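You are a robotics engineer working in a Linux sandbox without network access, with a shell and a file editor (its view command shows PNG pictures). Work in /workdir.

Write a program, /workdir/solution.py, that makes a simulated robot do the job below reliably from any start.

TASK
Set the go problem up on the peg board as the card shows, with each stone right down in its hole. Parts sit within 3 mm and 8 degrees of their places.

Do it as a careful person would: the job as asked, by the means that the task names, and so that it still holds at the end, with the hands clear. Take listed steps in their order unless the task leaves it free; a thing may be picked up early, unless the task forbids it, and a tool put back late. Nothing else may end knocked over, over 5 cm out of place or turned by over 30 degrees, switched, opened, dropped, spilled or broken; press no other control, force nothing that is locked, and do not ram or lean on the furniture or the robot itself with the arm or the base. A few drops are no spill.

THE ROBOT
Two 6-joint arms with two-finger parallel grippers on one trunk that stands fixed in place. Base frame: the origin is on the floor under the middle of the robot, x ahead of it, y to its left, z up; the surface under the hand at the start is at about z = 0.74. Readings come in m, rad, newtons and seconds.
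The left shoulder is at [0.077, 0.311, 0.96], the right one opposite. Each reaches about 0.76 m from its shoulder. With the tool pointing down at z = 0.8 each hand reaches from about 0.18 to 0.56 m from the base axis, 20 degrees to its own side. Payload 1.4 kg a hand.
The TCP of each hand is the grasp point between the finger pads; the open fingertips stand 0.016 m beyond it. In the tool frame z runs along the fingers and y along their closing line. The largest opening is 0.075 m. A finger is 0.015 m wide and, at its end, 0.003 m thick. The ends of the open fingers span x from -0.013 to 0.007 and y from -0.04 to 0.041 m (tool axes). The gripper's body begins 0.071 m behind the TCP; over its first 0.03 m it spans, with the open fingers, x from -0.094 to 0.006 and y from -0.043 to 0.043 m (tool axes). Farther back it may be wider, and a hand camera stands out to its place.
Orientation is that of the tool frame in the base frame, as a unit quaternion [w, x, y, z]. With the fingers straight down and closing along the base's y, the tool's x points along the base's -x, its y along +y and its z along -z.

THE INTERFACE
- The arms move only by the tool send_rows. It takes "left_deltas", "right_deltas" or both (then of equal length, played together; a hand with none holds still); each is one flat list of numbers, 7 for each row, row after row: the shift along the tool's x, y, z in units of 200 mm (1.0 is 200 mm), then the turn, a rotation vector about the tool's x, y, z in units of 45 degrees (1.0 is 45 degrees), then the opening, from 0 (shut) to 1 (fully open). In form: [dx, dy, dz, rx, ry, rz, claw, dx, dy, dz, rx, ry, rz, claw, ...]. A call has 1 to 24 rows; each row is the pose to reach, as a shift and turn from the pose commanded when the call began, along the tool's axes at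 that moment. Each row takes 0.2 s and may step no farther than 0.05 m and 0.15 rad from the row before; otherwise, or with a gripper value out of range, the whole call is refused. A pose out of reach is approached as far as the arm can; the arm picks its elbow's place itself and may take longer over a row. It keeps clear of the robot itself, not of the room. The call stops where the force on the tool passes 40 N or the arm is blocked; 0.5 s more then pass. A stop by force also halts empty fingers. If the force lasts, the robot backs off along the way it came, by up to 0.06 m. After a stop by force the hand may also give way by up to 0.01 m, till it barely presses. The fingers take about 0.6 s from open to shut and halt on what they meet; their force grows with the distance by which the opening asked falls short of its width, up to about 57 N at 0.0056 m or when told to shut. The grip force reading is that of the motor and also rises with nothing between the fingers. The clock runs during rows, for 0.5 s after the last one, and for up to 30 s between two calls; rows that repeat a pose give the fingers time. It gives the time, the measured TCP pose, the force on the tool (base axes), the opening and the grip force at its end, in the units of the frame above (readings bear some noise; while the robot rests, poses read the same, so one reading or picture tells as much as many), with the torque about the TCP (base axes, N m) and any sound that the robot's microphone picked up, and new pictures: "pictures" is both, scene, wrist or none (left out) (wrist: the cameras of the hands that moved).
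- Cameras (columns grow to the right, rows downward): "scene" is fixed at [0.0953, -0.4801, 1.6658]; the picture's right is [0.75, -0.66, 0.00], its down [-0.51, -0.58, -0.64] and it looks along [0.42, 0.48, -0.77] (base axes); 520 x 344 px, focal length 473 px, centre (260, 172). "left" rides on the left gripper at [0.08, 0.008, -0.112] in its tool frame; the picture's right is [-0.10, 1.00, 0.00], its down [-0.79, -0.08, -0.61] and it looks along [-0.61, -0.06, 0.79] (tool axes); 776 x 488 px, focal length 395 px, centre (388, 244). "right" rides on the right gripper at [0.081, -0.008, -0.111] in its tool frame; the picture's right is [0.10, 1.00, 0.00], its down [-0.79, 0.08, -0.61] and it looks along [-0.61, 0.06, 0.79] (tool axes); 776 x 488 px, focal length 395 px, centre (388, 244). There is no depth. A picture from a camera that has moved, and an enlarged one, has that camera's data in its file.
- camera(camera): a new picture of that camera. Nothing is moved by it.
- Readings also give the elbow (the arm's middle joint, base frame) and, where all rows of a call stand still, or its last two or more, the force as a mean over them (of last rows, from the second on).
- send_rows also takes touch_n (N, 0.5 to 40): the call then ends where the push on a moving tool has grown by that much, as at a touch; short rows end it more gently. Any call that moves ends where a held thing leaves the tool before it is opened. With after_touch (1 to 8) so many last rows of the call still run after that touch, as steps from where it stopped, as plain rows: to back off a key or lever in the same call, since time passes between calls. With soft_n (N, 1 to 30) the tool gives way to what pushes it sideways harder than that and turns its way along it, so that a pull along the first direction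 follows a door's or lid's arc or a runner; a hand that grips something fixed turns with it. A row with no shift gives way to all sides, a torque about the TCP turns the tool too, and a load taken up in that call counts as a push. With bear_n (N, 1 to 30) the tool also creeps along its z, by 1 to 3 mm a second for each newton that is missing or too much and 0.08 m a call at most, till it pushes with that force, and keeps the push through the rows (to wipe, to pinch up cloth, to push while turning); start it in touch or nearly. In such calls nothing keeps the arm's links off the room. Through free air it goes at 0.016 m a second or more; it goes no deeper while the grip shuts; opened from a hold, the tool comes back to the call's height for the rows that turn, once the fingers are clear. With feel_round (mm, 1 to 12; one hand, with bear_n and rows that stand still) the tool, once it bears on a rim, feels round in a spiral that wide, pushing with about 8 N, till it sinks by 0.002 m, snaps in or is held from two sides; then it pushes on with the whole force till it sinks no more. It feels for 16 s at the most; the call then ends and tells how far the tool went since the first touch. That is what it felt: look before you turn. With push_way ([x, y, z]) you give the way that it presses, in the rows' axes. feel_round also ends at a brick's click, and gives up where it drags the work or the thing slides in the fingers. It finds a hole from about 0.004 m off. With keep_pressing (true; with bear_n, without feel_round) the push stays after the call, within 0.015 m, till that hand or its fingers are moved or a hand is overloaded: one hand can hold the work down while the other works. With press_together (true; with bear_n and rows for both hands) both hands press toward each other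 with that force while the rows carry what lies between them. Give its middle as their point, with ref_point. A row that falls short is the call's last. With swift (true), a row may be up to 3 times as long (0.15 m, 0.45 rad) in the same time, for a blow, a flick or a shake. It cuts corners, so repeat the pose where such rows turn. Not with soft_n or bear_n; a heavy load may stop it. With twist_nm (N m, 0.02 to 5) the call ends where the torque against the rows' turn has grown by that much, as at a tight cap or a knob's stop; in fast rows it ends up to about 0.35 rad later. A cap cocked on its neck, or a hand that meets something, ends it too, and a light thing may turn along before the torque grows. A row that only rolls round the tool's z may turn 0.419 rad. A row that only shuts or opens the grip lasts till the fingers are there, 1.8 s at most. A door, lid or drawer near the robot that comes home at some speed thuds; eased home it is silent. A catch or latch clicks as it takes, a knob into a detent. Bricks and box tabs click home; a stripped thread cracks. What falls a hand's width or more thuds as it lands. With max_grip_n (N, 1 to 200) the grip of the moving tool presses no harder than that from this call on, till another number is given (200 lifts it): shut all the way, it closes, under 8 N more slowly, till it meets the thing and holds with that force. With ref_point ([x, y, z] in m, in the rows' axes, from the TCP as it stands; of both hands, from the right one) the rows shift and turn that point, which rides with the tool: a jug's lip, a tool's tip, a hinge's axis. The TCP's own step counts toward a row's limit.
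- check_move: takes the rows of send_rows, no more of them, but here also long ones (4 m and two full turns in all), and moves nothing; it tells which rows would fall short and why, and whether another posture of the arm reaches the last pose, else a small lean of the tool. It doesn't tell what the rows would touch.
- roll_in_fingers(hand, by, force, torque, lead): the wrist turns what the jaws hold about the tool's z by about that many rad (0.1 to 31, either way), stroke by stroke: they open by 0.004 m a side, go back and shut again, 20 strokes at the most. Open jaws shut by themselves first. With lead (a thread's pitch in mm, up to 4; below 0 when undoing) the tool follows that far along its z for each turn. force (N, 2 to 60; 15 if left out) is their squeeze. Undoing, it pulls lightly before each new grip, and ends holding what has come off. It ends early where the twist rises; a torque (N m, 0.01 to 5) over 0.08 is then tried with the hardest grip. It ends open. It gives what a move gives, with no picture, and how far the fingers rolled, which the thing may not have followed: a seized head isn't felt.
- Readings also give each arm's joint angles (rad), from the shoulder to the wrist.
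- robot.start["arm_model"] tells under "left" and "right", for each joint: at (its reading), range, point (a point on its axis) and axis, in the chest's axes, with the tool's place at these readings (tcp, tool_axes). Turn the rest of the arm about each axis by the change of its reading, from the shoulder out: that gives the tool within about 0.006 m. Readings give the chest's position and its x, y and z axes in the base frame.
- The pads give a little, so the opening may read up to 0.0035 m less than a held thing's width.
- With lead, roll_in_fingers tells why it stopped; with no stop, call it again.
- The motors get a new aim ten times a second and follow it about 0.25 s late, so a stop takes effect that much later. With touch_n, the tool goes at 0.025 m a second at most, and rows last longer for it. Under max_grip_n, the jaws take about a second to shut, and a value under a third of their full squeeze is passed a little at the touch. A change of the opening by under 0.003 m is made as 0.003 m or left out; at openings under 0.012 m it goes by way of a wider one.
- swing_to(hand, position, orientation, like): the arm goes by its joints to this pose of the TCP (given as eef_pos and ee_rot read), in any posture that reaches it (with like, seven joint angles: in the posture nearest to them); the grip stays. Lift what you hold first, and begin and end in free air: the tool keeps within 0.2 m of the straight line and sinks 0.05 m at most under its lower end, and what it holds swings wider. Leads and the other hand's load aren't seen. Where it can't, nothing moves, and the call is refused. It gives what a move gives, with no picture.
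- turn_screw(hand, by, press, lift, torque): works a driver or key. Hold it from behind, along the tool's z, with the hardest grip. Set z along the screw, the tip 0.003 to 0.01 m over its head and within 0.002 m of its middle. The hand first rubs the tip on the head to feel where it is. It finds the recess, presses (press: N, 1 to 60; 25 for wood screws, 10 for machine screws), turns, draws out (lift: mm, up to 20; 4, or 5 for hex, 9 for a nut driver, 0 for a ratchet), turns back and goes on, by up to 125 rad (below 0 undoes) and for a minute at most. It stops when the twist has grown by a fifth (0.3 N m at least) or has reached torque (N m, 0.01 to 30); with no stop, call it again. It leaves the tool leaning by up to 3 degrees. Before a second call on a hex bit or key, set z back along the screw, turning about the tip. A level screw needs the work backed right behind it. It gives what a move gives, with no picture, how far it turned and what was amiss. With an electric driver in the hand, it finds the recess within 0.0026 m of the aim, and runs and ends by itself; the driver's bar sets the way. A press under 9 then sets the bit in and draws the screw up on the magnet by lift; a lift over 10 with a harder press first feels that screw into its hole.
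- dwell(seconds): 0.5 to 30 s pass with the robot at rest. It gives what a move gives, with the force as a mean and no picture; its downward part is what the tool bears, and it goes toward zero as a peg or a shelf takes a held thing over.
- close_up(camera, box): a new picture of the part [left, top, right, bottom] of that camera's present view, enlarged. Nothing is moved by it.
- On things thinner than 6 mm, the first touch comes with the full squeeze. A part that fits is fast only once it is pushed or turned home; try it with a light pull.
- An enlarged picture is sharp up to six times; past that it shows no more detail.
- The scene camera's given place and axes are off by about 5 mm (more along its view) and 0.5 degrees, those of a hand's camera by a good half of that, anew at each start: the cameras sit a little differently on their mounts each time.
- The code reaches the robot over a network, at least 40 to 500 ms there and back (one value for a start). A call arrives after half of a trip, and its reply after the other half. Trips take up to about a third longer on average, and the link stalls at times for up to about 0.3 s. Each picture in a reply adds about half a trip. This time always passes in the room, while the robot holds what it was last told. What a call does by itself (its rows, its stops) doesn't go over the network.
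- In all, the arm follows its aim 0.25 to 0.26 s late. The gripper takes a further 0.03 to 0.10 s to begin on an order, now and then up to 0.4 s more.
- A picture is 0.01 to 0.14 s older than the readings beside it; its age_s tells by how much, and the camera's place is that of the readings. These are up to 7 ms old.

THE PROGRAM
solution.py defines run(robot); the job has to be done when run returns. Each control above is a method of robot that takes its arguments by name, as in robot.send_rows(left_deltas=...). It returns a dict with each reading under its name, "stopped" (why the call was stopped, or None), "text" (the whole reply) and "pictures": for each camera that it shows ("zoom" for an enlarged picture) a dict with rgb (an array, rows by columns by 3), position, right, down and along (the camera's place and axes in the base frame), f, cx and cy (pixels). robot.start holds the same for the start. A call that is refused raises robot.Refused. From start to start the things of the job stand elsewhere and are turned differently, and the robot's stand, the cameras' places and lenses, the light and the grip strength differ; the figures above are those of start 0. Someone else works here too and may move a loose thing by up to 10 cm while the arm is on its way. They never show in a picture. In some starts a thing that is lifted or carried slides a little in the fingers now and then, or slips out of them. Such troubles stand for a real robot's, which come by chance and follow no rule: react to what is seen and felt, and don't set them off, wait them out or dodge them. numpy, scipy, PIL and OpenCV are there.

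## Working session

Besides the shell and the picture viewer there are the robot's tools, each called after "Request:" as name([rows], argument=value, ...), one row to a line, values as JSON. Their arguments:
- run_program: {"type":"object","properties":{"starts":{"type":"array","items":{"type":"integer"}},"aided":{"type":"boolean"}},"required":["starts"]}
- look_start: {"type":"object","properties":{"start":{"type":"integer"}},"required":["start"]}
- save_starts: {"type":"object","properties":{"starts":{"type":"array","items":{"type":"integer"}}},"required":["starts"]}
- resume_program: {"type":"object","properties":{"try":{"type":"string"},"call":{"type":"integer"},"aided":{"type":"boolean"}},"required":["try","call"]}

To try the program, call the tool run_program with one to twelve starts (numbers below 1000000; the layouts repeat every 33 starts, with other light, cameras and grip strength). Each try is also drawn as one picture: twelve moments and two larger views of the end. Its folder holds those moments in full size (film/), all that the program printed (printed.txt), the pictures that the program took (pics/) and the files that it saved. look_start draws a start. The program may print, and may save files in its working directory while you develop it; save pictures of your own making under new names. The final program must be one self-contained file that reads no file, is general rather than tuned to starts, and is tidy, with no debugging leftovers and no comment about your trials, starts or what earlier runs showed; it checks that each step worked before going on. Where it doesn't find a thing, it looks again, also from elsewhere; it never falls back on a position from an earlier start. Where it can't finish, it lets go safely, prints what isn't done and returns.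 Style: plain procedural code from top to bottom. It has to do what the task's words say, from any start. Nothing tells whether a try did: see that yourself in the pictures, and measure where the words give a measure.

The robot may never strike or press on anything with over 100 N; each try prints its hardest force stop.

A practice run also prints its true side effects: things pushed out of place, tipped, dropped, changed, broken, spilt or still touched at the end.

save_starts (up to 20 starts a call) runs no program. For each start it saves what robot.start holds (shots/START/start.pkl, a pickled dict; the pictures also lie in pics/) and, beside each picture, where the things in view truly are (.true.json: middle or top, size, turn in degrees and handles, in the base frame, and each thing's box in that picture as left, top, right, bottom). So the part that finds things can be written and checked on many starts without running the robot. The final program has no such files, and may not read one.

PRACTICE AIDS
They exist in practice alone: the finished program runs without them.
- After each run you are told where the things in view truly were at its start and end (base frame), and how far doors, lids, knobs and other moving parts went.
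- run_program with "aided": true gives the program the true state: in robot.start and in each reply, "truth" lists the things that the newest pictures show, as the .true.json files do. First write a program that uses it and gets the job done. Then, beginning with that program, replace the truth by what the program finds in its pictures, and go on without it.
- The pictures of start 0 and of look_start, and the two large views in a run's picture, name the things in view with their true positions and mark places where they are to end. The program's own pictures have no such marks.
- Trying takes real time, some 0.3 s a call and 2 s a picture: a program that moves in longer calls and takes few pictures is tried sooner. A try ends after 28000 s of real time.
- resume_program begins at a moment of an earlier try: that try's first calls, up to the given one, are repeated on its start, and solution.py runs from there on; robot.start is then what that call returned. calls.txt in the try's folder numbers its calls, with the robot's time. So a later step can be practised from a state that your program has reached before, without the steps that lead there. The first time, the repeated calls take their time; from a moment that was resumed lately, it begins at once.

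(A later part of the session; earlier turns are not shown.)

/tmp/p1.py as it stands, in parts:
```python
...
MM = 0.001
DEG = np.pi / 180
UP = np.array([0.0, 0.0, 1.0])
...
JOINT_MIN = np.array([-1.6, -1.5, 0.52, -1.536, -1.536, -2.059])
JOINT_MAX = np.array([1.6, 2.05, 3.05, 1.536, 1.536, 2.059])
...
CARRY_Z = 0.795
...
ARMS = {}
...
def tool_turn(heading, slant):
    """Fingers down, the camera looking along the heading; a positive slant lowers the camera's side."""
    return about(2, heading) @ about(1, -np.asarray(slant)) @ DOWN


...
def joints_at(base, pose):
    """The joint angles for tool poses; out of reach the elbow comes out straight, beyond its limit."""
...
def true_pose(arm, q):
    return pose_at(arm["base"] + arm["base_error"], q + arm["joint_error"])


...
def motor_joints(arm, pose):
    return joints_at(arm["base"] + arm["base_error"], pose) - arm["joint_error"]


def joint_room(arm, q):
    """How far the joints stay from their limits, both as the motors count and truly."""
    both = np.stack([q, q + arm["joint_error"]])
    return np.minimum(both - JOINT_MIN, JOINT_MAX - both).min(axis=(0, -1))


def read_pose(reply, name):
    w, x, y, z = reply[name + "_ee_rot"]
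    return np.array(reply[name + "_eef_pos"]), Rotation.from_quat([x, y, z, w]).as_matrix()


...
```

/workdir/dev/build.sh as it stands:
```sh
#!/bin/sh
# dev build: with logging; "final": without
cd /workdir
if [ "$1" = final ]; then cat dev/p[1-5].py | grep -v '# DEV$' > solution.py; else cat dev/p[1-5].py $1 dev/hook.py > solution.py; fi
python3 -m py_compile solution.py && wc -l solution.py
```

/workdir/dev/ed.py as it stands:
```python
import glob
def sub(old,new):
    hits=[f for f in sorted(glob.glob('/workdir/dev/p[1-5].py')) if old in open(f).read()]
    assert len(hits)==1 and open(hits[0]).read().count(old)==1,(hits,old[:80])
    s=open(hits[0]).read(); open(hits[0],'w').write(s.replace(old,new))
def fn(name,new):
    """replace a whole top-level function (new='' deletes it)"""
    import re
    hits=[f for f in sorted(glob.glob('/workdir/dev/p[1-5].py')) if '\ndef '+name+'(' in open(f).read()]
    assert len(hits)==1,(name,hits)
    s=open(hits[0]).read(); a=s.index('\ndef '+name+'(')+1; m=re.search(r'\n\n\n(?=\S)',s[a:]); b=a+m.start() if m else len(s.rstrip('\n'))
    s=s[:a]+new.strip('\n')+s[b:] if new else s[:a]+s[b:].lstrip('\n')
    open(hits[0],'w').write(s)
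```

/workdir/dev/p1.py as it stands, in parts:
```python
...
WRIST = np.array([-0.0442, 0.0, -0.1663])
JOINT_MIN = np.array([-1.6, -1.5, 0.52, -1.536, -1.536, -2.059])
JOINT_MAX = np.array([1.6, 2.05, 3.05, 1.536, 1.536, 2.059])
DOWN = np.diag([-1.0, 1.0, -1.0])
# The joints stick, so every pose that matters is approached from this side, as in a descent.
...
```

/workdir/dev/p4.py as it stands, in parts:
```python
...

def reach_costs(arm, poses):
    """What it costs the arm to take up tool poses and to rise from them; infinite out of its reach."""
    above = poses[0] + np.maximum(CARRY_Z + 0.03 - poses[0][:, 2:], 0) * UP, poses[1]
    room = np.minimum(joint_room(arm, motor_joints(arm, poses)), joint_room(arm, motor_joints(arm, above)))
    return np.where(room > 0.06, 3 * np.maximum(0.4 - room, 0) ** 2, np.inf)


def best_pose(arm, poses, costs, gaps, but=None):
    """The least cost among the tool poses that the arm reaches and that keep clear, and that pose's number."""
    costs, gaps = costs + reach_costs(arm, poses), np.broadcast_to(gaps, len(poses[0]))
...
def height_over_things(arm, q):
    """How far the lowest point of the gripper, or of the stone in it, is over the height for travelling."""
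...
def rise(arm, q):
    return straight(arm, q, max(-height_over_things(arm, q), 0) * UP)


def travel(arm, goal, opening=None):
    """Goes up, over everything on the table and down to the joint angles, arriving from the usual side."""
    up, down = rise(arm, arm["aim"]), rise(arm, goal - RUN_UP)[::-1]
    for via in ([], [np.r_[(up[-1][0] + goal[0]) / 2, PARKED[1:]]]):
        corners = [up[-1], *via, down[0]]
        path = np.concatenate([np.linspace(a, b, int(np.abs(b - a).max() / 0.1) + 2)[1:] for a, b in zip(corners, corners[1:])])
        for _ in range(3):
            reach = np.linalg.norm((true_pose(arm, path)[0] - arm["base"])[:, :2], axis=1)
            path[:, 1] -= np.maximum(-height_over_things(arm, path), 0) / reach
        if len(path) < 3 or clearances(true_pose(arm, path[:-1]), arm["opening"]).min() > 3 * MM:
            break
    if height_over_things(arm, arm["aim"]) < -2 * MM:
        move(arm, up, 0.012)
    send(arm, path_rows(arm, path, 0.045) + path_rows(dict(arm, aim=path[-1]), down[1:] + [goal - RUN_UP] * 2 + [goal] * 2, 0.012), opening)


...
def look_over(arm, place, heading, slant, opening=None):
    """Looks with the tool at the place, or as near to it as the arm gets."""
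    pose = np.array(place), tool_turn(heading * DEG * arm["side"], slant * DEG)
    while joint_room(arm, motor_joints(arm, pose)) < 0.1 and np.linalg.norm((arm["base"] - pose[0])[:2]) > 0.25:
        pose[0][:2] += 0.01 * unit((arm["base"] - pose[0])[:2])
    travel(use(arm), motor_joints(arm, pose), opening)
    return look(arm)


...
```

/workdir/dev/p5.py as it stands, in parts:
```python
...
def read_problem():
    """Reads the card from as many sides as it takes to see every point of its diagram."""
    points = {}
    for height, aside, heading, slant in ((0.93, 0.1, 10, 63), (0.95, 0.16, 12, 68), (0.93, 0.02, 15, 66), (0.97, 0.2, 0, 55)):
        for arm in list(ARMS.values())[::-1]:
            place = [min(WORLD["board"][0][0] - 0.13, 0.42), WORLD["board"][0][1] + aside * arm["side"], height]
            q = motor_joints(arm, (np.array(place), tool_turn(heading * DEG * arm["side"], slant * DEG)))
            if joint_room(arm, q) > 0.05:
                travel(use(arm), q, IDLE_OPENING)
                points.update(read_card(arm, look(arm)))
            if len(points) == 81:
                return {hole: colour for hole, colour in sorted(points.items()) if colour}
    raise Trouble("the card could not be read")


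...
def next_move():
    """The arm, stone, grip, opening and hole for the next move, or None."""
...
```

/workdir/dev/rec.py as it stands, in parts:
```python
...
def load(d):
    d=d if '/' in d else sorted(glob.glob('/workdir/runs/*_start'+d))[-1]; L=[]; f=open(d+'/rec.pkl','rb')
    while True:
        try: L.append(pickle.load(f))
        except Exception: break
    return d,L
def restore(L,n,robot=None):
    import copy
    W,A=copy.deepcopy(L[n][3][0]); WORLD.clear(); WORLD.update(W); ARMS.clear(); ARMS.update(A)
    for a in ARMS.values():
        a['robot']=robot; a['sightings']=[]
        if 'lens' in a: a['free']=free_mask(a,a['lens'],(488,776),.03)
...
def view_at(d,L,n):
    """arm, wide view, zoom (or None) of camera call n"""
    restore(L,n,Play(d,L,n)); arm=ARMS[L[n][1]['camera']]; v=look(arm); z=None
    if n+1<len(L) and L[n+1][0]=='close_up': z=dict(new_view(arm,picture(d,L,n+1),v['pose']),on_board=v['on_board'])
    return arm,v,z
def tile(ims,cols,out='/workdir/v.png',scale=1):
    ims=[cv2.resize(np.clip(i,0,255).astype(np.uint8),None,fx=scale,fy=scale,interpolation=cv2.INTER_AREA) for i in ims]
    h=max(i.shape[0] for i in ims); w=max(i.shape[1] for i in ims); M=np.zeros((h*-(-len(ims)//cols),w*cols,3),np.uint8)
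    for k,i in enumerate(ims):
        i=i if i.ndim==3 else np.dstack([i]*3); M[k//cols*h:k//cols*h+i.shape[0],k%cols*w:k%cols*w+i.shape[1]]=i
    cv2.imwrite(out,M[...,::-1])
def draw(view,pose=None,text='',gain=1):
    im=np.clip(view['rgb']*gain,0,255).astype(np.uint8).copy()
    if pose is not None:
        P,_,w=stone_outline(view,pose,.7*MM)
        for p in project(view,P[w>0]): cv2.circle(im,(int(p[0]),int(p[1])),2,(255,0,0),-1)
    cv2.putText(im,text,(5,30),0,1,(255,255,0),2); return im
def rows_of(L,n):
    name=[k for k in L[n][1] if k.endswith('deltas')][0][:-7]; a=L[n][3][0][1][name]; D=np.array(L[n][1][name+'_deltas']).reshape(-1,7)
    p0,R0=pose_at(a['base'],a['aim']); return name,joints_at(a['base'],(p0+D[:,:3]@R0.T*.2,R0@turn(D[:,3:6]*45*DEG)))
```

View /workdir/runs/017_start154/film.png

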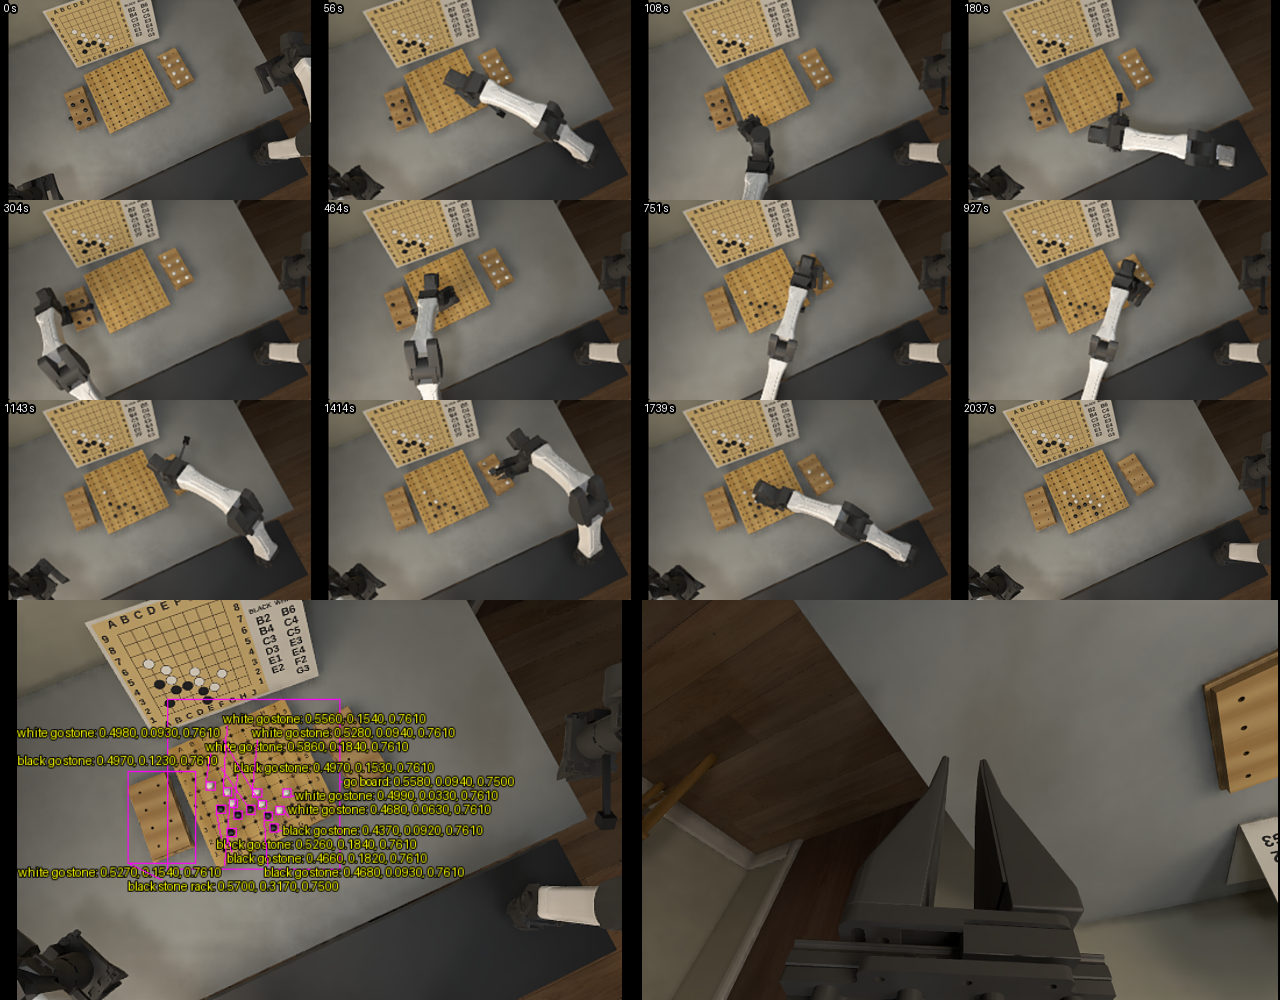

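```bash
cd /workdir; grep -n -B12 -A8 'stopped in row' runs/017_start154/out.txt | cut -c1-200 | head -34; cat > /tmp/e4.py <<'E'
exec(open('/workdir/dev/rec.py').read())
d,L=load('/workdir/runs/017_start154')
print(np.array(L[0][2]['arm_model']['left']['range']))
for n in list(range(690,703)):
    r=L[n][2]
    if L[n][0]=='send_rows':
        name,q=rows_of(L,n); a=L[n][3][0][1]['left']; print(n,name,len(q),'aim',(q[-1]/DEG).round(1),'read',(joints_at(a['base'],read_pose(r,'left'))/DEG).round(1),r['left_eef_pos'],'F',r['left_force'],L[n][3][1][-4:-1])
import collections
for run in sorted(glob.glob('/workdir/runs/01[567]_start*')):
    d,L=load(run); E=collections.defaultdict(list); F=[]
    for n in range(1,len(L)):
        if L[n][0]=='send_rows' and isinstance(L[n][2],dict):
            name,q=rows_of(L,n); st=L[n][3][1]
            k=[w for w in ('pick','set_in','lay_down','inspect','look_round','calibrate') if w in st]
            if k and 'travel' not in st: E[k[0]].append(q[:,2].min()/DEG)
            F.append((np.linalg.norm(L[n][2][name+'_force']),n,st[-2]))
    print(run[-12:],{k:np.sort(v)[:1].round(0).tolist()+[int((np.array(v)<45).sum())] for k,v in E.items()},['%.0f@%d%s'%f for f in sorted(F)[::-1][:2]])
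E
python3 /tmp/e4.py | cut -c1-230
```

```text
305-[1302 #677] hover miss [0.456 0.389 3.919] tilt 2.4 trim [ 0.007  0.283 -0.101  0.15  -0.315 -0.398]
306-[1306 #678] sink 10.9 short 0.1 F [-3.  -0.2  0.6]
307-[1308 #679] sink 6.1 short 0.9 F [-1.9 -0.6  3.8]
308-[1312 #683] refind white match 0.57 size 84 off [ 0.358  0.707 -0.109] dz -0.1 axis 0.0 B pics/742_zoom.png
309-[1312 #683] seat off [0.391 0.847 0.   ] 0.9
310-[1312 #683] stones bB2 bB4 bC3 bD3 bE1 wB6 bE2 wR wR wR wR wR wC4 racks 2
311-[1312 #683] PLAN white [ 0.548 -0.114  0.766] tilt 0 -> C5 left cost 1.16 lean [37.5  0. ] gap 26
312-[1320 #687] refind white match 0.54 size 109 off [ 2.015 -5.441  4.528] dz 4.5 axis 0.0 - pics/746_zoom.png
313-[1325 #690] refind white match 0.48 size 115 off [-0.059 -0.263  0.321] dz 3.5 axis 0.0 - pics/749_zoom.png
314-[1325 #690] grip miss [-1.906 -1.891  2.795] z -1.1 lag [ 0.466  1.665 -1.145]
315-[1333 #694] refind white match 0.47 size 115 off [ 0.684 -0.815  1.15 ] dz 3.6 axis 0.0 - pics/753_zoom.png
316-[1333 #694] grip miss [-3.517  0.63   4.146] z -1.2 lag [-1.503  1.312 -0.041]
317:[1340 #696] SHORT stopped in row 15 (left hand): the force on the tool passed its limit at 45 N (the readings are from after the stop); the commanded pose is now the measured one [] [ 0.008 -5.182
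318:[1342 #698] TROUBLE the left arm stopped: stopped in row 15 (left hand): the force on the tool passed its limit at 45 N (the readings are from after the stop); the commanded pose is now the measur
319-[1346 #700] SHORT None [] [ 0.027 -1.938  1.027 -9.112 -0.191  0.2  ]
320-[1349 #702] TROUBLE in recover the left arm stopped: it could not go on
321-[1352 #704] stones bB2 bB4 bC3 bD3 bE1 wB6 bE2 wR wR wR wR wC4 racks 2
322-[1372 #712] board off [-0.204  0.184  0.221 -0.248  0.137 -0.106]
323-[1525 #779] look_round 30
324-[1525 #779] survey 0 racks [array([ 0.53 , -0.14 ,  0.761]), array([0.554, 0.332, 0.761])] known 12 open [array([ 0.546, -0.114])]
325-[1556 #791] inspect [ 0.546 -0.114  0.769] -> white [ 0.549 -0.114  0.765] tilt 0 match 0.50 pics/853_zoom.png
326-[1556 #791] stones bB2 bB4 bC3 bD3 bE1 wB6 bE2 wR wR wR wR wC4 wR racks 2
[[-2.583  3.019]
 [-1.536  2.059]
 [ 0.     0.   ]
 [ 0.035  3.054]
 [-1.536  1.536]
 [ 0.035  3.107]
 [-2.059  2.059]]
691 left 5 aim [-41.6  75.5  29.8  36.    0.8   5. ] read [-41.6  75.5  30.1  36.    0.6   4.8] [0.539, -0.1279, 0.802] F [-4.2, 4.9, -0.2] ['set_problem_up', 'pick', 'move']
692 left 20 aim [-41.7  78.2  28.2  31.9   0.7   4.9] read [-41.8  77.6  28.9  32.1   0.5   5. ] [0.5469, -0.1384, 0.7945] F [-5.7, 5.2, 1.3] ['set_problem_up', 'pick', 'come_down']
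695 left 7 aim [-41.7  78.3  29.8  38.5   0.7   4.9] read [-41.6  77.3  29.9  32.6   0.    5.1] [0.5442, -0.1349, 0.7912] F [-3.2, 2.6, 6.1] ['set_problem_up', 'pick', 'move']
696 left 20 aim [-41.7  84.6  28.3  39.6   0.8   4.8] read [-41.7  79.4  28.4  30.3  -0.2   4.4] [0.5494, -0.1413, 0.7831] F [-5.0, 4.4, 5.2] ['set_problem_up', 'pick', 'come_down']
699 left 3 aim [-41.7  79.4  28.4  30.3  -0.2   4.4] read [-41.6  78.3  29.2  28.7  -0.4   4.5] [0.5538, -0.1449, 0.7933] F [-4.7, 4.1, 4.8] ['set_problem_up', 'recover', 'let_go']
700 left 10 aim [-41.7  79.3  29.8  39.2  -0.2   4.4] read [-41.7  77.4  30.8  30.1  -0.4   4.6] [0.5469, -0.1396, 0.7893] F [3.9, -1.9, 12.5] ['recover', 'let_go', 'move']
015_start101 {'pick': [46.0, 0], 'lay_down': [95.0, 0], 'set_in': [41.0, 7]} ['10@15travel', '9@291move']
015_start104 {'pick': [64.0, 0], 'set_in': [47.0, 0]} ['11@147move', '8@327let_go']
015_start106 {'pick': [69.0, 0], 'set_in': [60.0, 0], 'lay_down': [89.0, 0]} ['9@476move', '8@417let_go']
015_start107 {'pick': [60.0, 0], 'lay_down': [126.0, 0], 'set_in': [43.0, 3]} ['9@358let_go', '8@149travel']
015_start109 {} []
015_start110 {'pick': [57.0, 0], 'lay_down': [72.0, 0], 'set_in': [55.0, 0]} ['13@294move', '8@465let_go']
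015_start111 {} []
015_start112 {'pick': [55.0, 0], 'lay_down': [84.0, 0], 'set_in': [48.0, 0]} ['9@345let_go', '8@58travel']
015_start113 {'pick': [48.0, 0], 'lay_down': [100.0, 0], 'set_in': [52.0, 0]} ['9@505let_go', '9@504move']
015_start117 {'pick': [34.0, 15], 'lay_down': [104.0, 0], 'set_in': [47.0, 0]} ['22@260come_down', '20@265come_down']
015_start119 {'pick': [61.0, 0], 'lay_down': [63.0, 0], 'set_in': [57.0, 0]} ['10@458move', '10@110move']
/015_start99 {} []
016_start132 {'pick': [61.0, 0], 'lay_down': [90.0, 0], 'set_in': [53.0, 0]} ['10@473move', '9@574travel']
016_start133 {} ['8@54travel', '7@63travel']
016_start134 {'pick': [46.0, 0], 'lay_down': [94.0, 0], 'set_in': [41.0, 4]} ['9@188come_down', '8@192move']
016_start135 {'pick': [56.0, 0], 'set_in': [53.0, 0]} ['9@466let_go', '9@387move']
016_start136 {} ['6@78travel', '6@68travel']
016_start138 {'pick': [64.0, 0], 'set_in': [46.0, 0], 'lay_down': [86.0, 0]} ['8@452move', '8@453let_go']
016_start141 {} ['9@15travel', '6@29travel']
016_start142 {'pick': [43.0, 2], 'set_in': [56.0, 0], 'lay_down': [81.0, 0]} ['8@266travel', '8@703travel']
016_start144 {'pick': [63.0, 0], 'set_in': [51.0, 0], 'lay_down': [77.0, 0]} ['12@200move', '8@615travel']
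016_start147 {} ['8@98travel', '8@99travel']
016_start148 {'pick': [49.0, 0], 'set_in': [47.0, 0], 'lay_down': [104.0, 0]} ['9@214move', '9@595travel']
016_start149 {'pick': [48.0, 0], 'lay_down': [85.0, 0], 'set_in': [56.0, 0]} ['9@99travel', '8@207move']
017_start151 {'pick': [56.0, 0], 'lay_down': [75.0, 0], 'set_in': [53.0, 0]} ['11@199move', '9@69travel']
017_start153 {'pick': [49.0, 0], 'set_in': [50.0, 0]} ['11@558let_go', '11@557move']
017_start154 {'pick': [27.0, 17], 'set_in': [47.0, 0]} ['28@321move', '27@361move']
017_start155 {'pick': [46.0, 0], 'set_in': [45.0, 0]} ['8@287move', '8@31travel']
017_start156 {'pick': [54.0, 0], 'lay_down': [106.0, 0], 'set_in': [57.0, 0]} ['11@170move', '9@505move']
017_start157 {'pick': [58.0, 0], 'lay_down': [77.0, 0], 'set_in': [50.0, 0]} ['8@298move', '8@643travel']
017_start166 {'pick': [62.0, 0], 'set_in': [53.0, 0]} ['8@471travel', '8@176move']
017_start169 {'pick': [46.0, 0], 'set_in': [50.0, 0]} ['11@466move', '10@467let_go']
017_start174 {'pick': [53.0, 0], 'set_in': [45.0, 0]} ['9@146travel', '8@414move']
```

```bash
cd /workdir; cat > /tmp/e1.py <<'E'
exec(open('/workdir/dev/ed.py').read())
sub('''JOINT_MIN = np.array([-1.6, -1.5, 0.52, -1.536''','''JOINT_MIN = np.array([-1.6, -1.5, 0.36, -1.536''')
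fn('reach_costs','''
def reach_costs(arm, poses):
    """What it costs the arm to take up tool poses and to rise from them: much when it is nearly stretched, infinite out of reach."""
    above = poses[0] + np.maximum(CARRY_Z + 0.03 - poses[0][:, 2:], 0) * UP, poses[1]
    q = np.stack([motor_joints(arm, poses), motor_joints(arm, above)])
    room, elbow = joint_room(arm, q).min(0), q[..., 2].min(0)
    costs = 3 * np.maximum(0.4 - room, 0) ** 2 + 25 * np.maximum(EASY_ELBOW - elbow, 0) ** 2
    return np.where((room > 0.06) & (elbow > LEAST_ELBOW), costs, np.inf)
''')
sub('''DOWN = np.diag([-1.0, 1.0, -1.0])''','''LEAST_ELBOW, EASY_ELBOW = 0.6, 0.87
DOWN = np.diag([-1.0, 1.0, -1.0])''')
fn('straight','''
def lifted(arm, q, by):
    """The joint angles with the shoulder turned so that the tool rises by about so much."""
    reach = np.linalg.norm((true_pose(arm, q)[0] - arm["base"])[:, :2], axis=1)
    return q - np.outer(by / reach, [0, 1, 0, 0, 0, 0])


def straight(arm, q, shift):
    """Waypoints that shift the tool along a straight line; where a joint meets its limit, they still keep the line's height."""
    p, R = true_pose(arm, q)
    line = p + np.linspace(0, 1, int(np.linalg.norm(shift) / (8 * MM)) + 2)[1:, None] * shift
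    path = np.clip(motor_joints(arm, (line, R)), JOINT_MIN, JOINT_MAX)
    for _ in range(3):
        path = lifted(arm, path, (line - true_pose(arm, path)[0])[:, 2])
    return list(path)
''')
sub('''            reach = np.linalg.norm((true_pose(arm, path)[0] - arm["base"])[:, :2], axis=1)
            path[:, 1] -= np.maximum(-height_over_things(arm, path), 0) / reach
''','''            path = lifted(arm, path, np.maximum(-height_over_things(arm, path), 0))
''')
sub('''    while joint_room(arm, motor_joints(arm, pose)) < 0.1 and np.linalg.norm''','''    while reach_costs(arm, (pose[0][None], pose[1][None]))[0] > 1.5 and np.linalg.norm''')
sub('''            q = motor_joints(arm, (np.array(place), tool_turn(heading * DEG * arm["side"], slant * DEG)))
            if joint_room(arm, q) > 0.05:''','''            q = motor_joints(arm, (np.array(place), tool_turn(heading * DEG * arm["side"], slant * DEG)))
            if joint_room(arm, q) > 0.05 and q[2] > LEAST_ELBOW:''')
E
python3 /tmp/e1.py; grep -n 'joint_room' dev/p*.py; grep -n -B7 -A8 TROUBLE runs/017_start153/out.txt | cut -c1-200
cat > /tmp/e4.py <<'E'
exec(open('/workdir/dev/rec.py').read())
d,L=load('/workdir/runs/017_start154')
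restore(L,321); arm=ARMS['left']
print((np.array(rise(arm,arm['aim']))/DEG).round(1)); print(true_pose(arm,np.array([arm['aim']]+rise(arm,arm['aim'])))[0])
restore(L,309); next_move()
restore(L,684); next_move()
d,L=load('/workdir/runs/017_start153'); n=157
arm,v,z=view_at(d,L,n); ims=[draw(v),draw(z)]
ims.append(cv2.imread('/workdir/runs/017_start151/film/'+sorted(os.listdir('/workdir/runs/017_start151/film'))[-1])[...,::-1])
ims[-1]=cv2.resize(ims[-1][40:284,60:448],(776,488),interpolation=cv2.INTER_CUBIC)
tile(ims,2,scale=.8)
E
python3 /tmp/e4.py
```

```text
dev/p1.py:178:def joint_room(arm, q):
dev/p4.py:38:    room, elbow = joint_room(arm, q).min(0), q[..., 2].min(0)
dev/p5.py:284:            if joint_room(arm, q) > 0.05 and q[2] > LEAST_ELBOW:
20-[306 #150] sink 13.0 short -0.8 F [-3.4 -2.5  1.2]
21-[308 #151] sink 5.2 short 1.8 F [2.5 2.5 5.8]
22-[311 #155] refind white match 0.55 size 105 off [-0.096  0.055  0.111] dz 0.1 axis 0.0 B pics/185_zoom.png
23-[311 #155] seat off [0.045 0.148 0.   ] 0.2
24-[311 #155] stones bR bR bR bR bR bR wR wR wR wR wR w33 wB6 racks 2
25-[311 #155] PLAN white [ 0.606 -0.225  0.754] tilt 33 -> C4 right cost 1.63 lean [57.5  0. ] gap 26
26-[316 #158] refind white match 0.10 size 116 off [-4.485 -1.227  4.672] dz 4.7 axis 1.9 B pics/189_zoom.png
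27:[316 #158] TROUBLE a white stone is not where it was
28-[316 #158] stones bR bR bR bR bR bR wR wR wR wR wR wB6 racks 2
29-[322 #162] board off [ 0.175 -0.469 -0.018  0.266 -0.378 -0.116]
30-[449 #227] look_round 27
31-[449 #227] survey 0 racks [array([ 0.505, -0.259,  0.761]), array([0.526, 0.233, 0.761])] known 12 open [array([ 0.604, -0.224]), array([ 0.696, -0.262]), array([0.698, 0.118]), array([0.698, 0.092
32-[480 #241] inspect [ 0.604 -0.224  0.753] -> white [ 0.605 -0.225  0.754] tilt 0 match 0.34 pics/279_zoom.png
33-[480 #241] stones bR bR bR bR bR bR wR wR wR wR wR wB6 w0 racks 2
34-[480 #241] PLAN black [0.545 0.21  0.766] tilt 0 -> B2 left cost 0.57 lean [22.5  0. ] gap 26
35-[497 #247] refind black match 0.55 size 56 off [ 1.889 -0.447 -1.032] dz -1.0 axis 0.0 - pics/286_zoom.png
[[-43.9  78.8  25.4  33.9   2.2   6.8]
 [-43.9  78.8  23.8  35.4   2.2   6.8]
 [-43.9  79.   21.7  37.3   2.2   6.8]
 [-43.9  78.6  20.6  39.8   2.2   6.8]
 [-43.9  77.4  20.6  43.1   2.2   6.8]
 [-43.9  76.6  20.6  43.8   2.2   6.8]]
[[ 0.534 -0.137  0.783]
 [ 0.534 -0.137  0.79 ]
 [ 0.534 -0.137  0.797]
 [ 0.534 -0.137  0.804]
 [ 0.531 -0.135  0.811]
 [ 0.523 -0.128  0.818]
 [ 0.523 -0.127  0.825]]
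PLAN white [ 0.533 -0.131  0.766] tilt 0 -> C4 right cost 1.90 lean [22.5  0. ] gap 26
PLAN white [ 0.548 -0.114  0.766] tilt 0 -> C5 right cost 1.90 lean [22.5  0. ] gap 26
```

View /workdir/v.png

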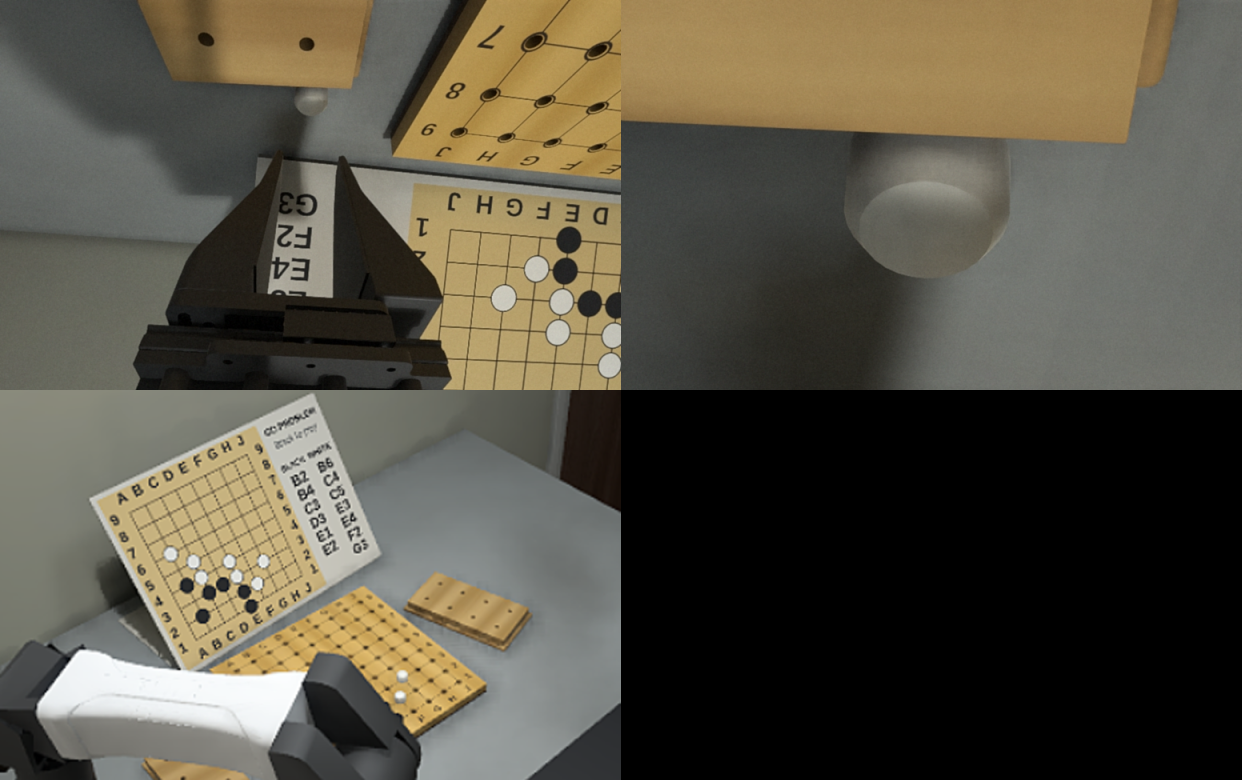

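```bash
cd /workdir; dev/build.sh
```

```text
1806 solution.py
```

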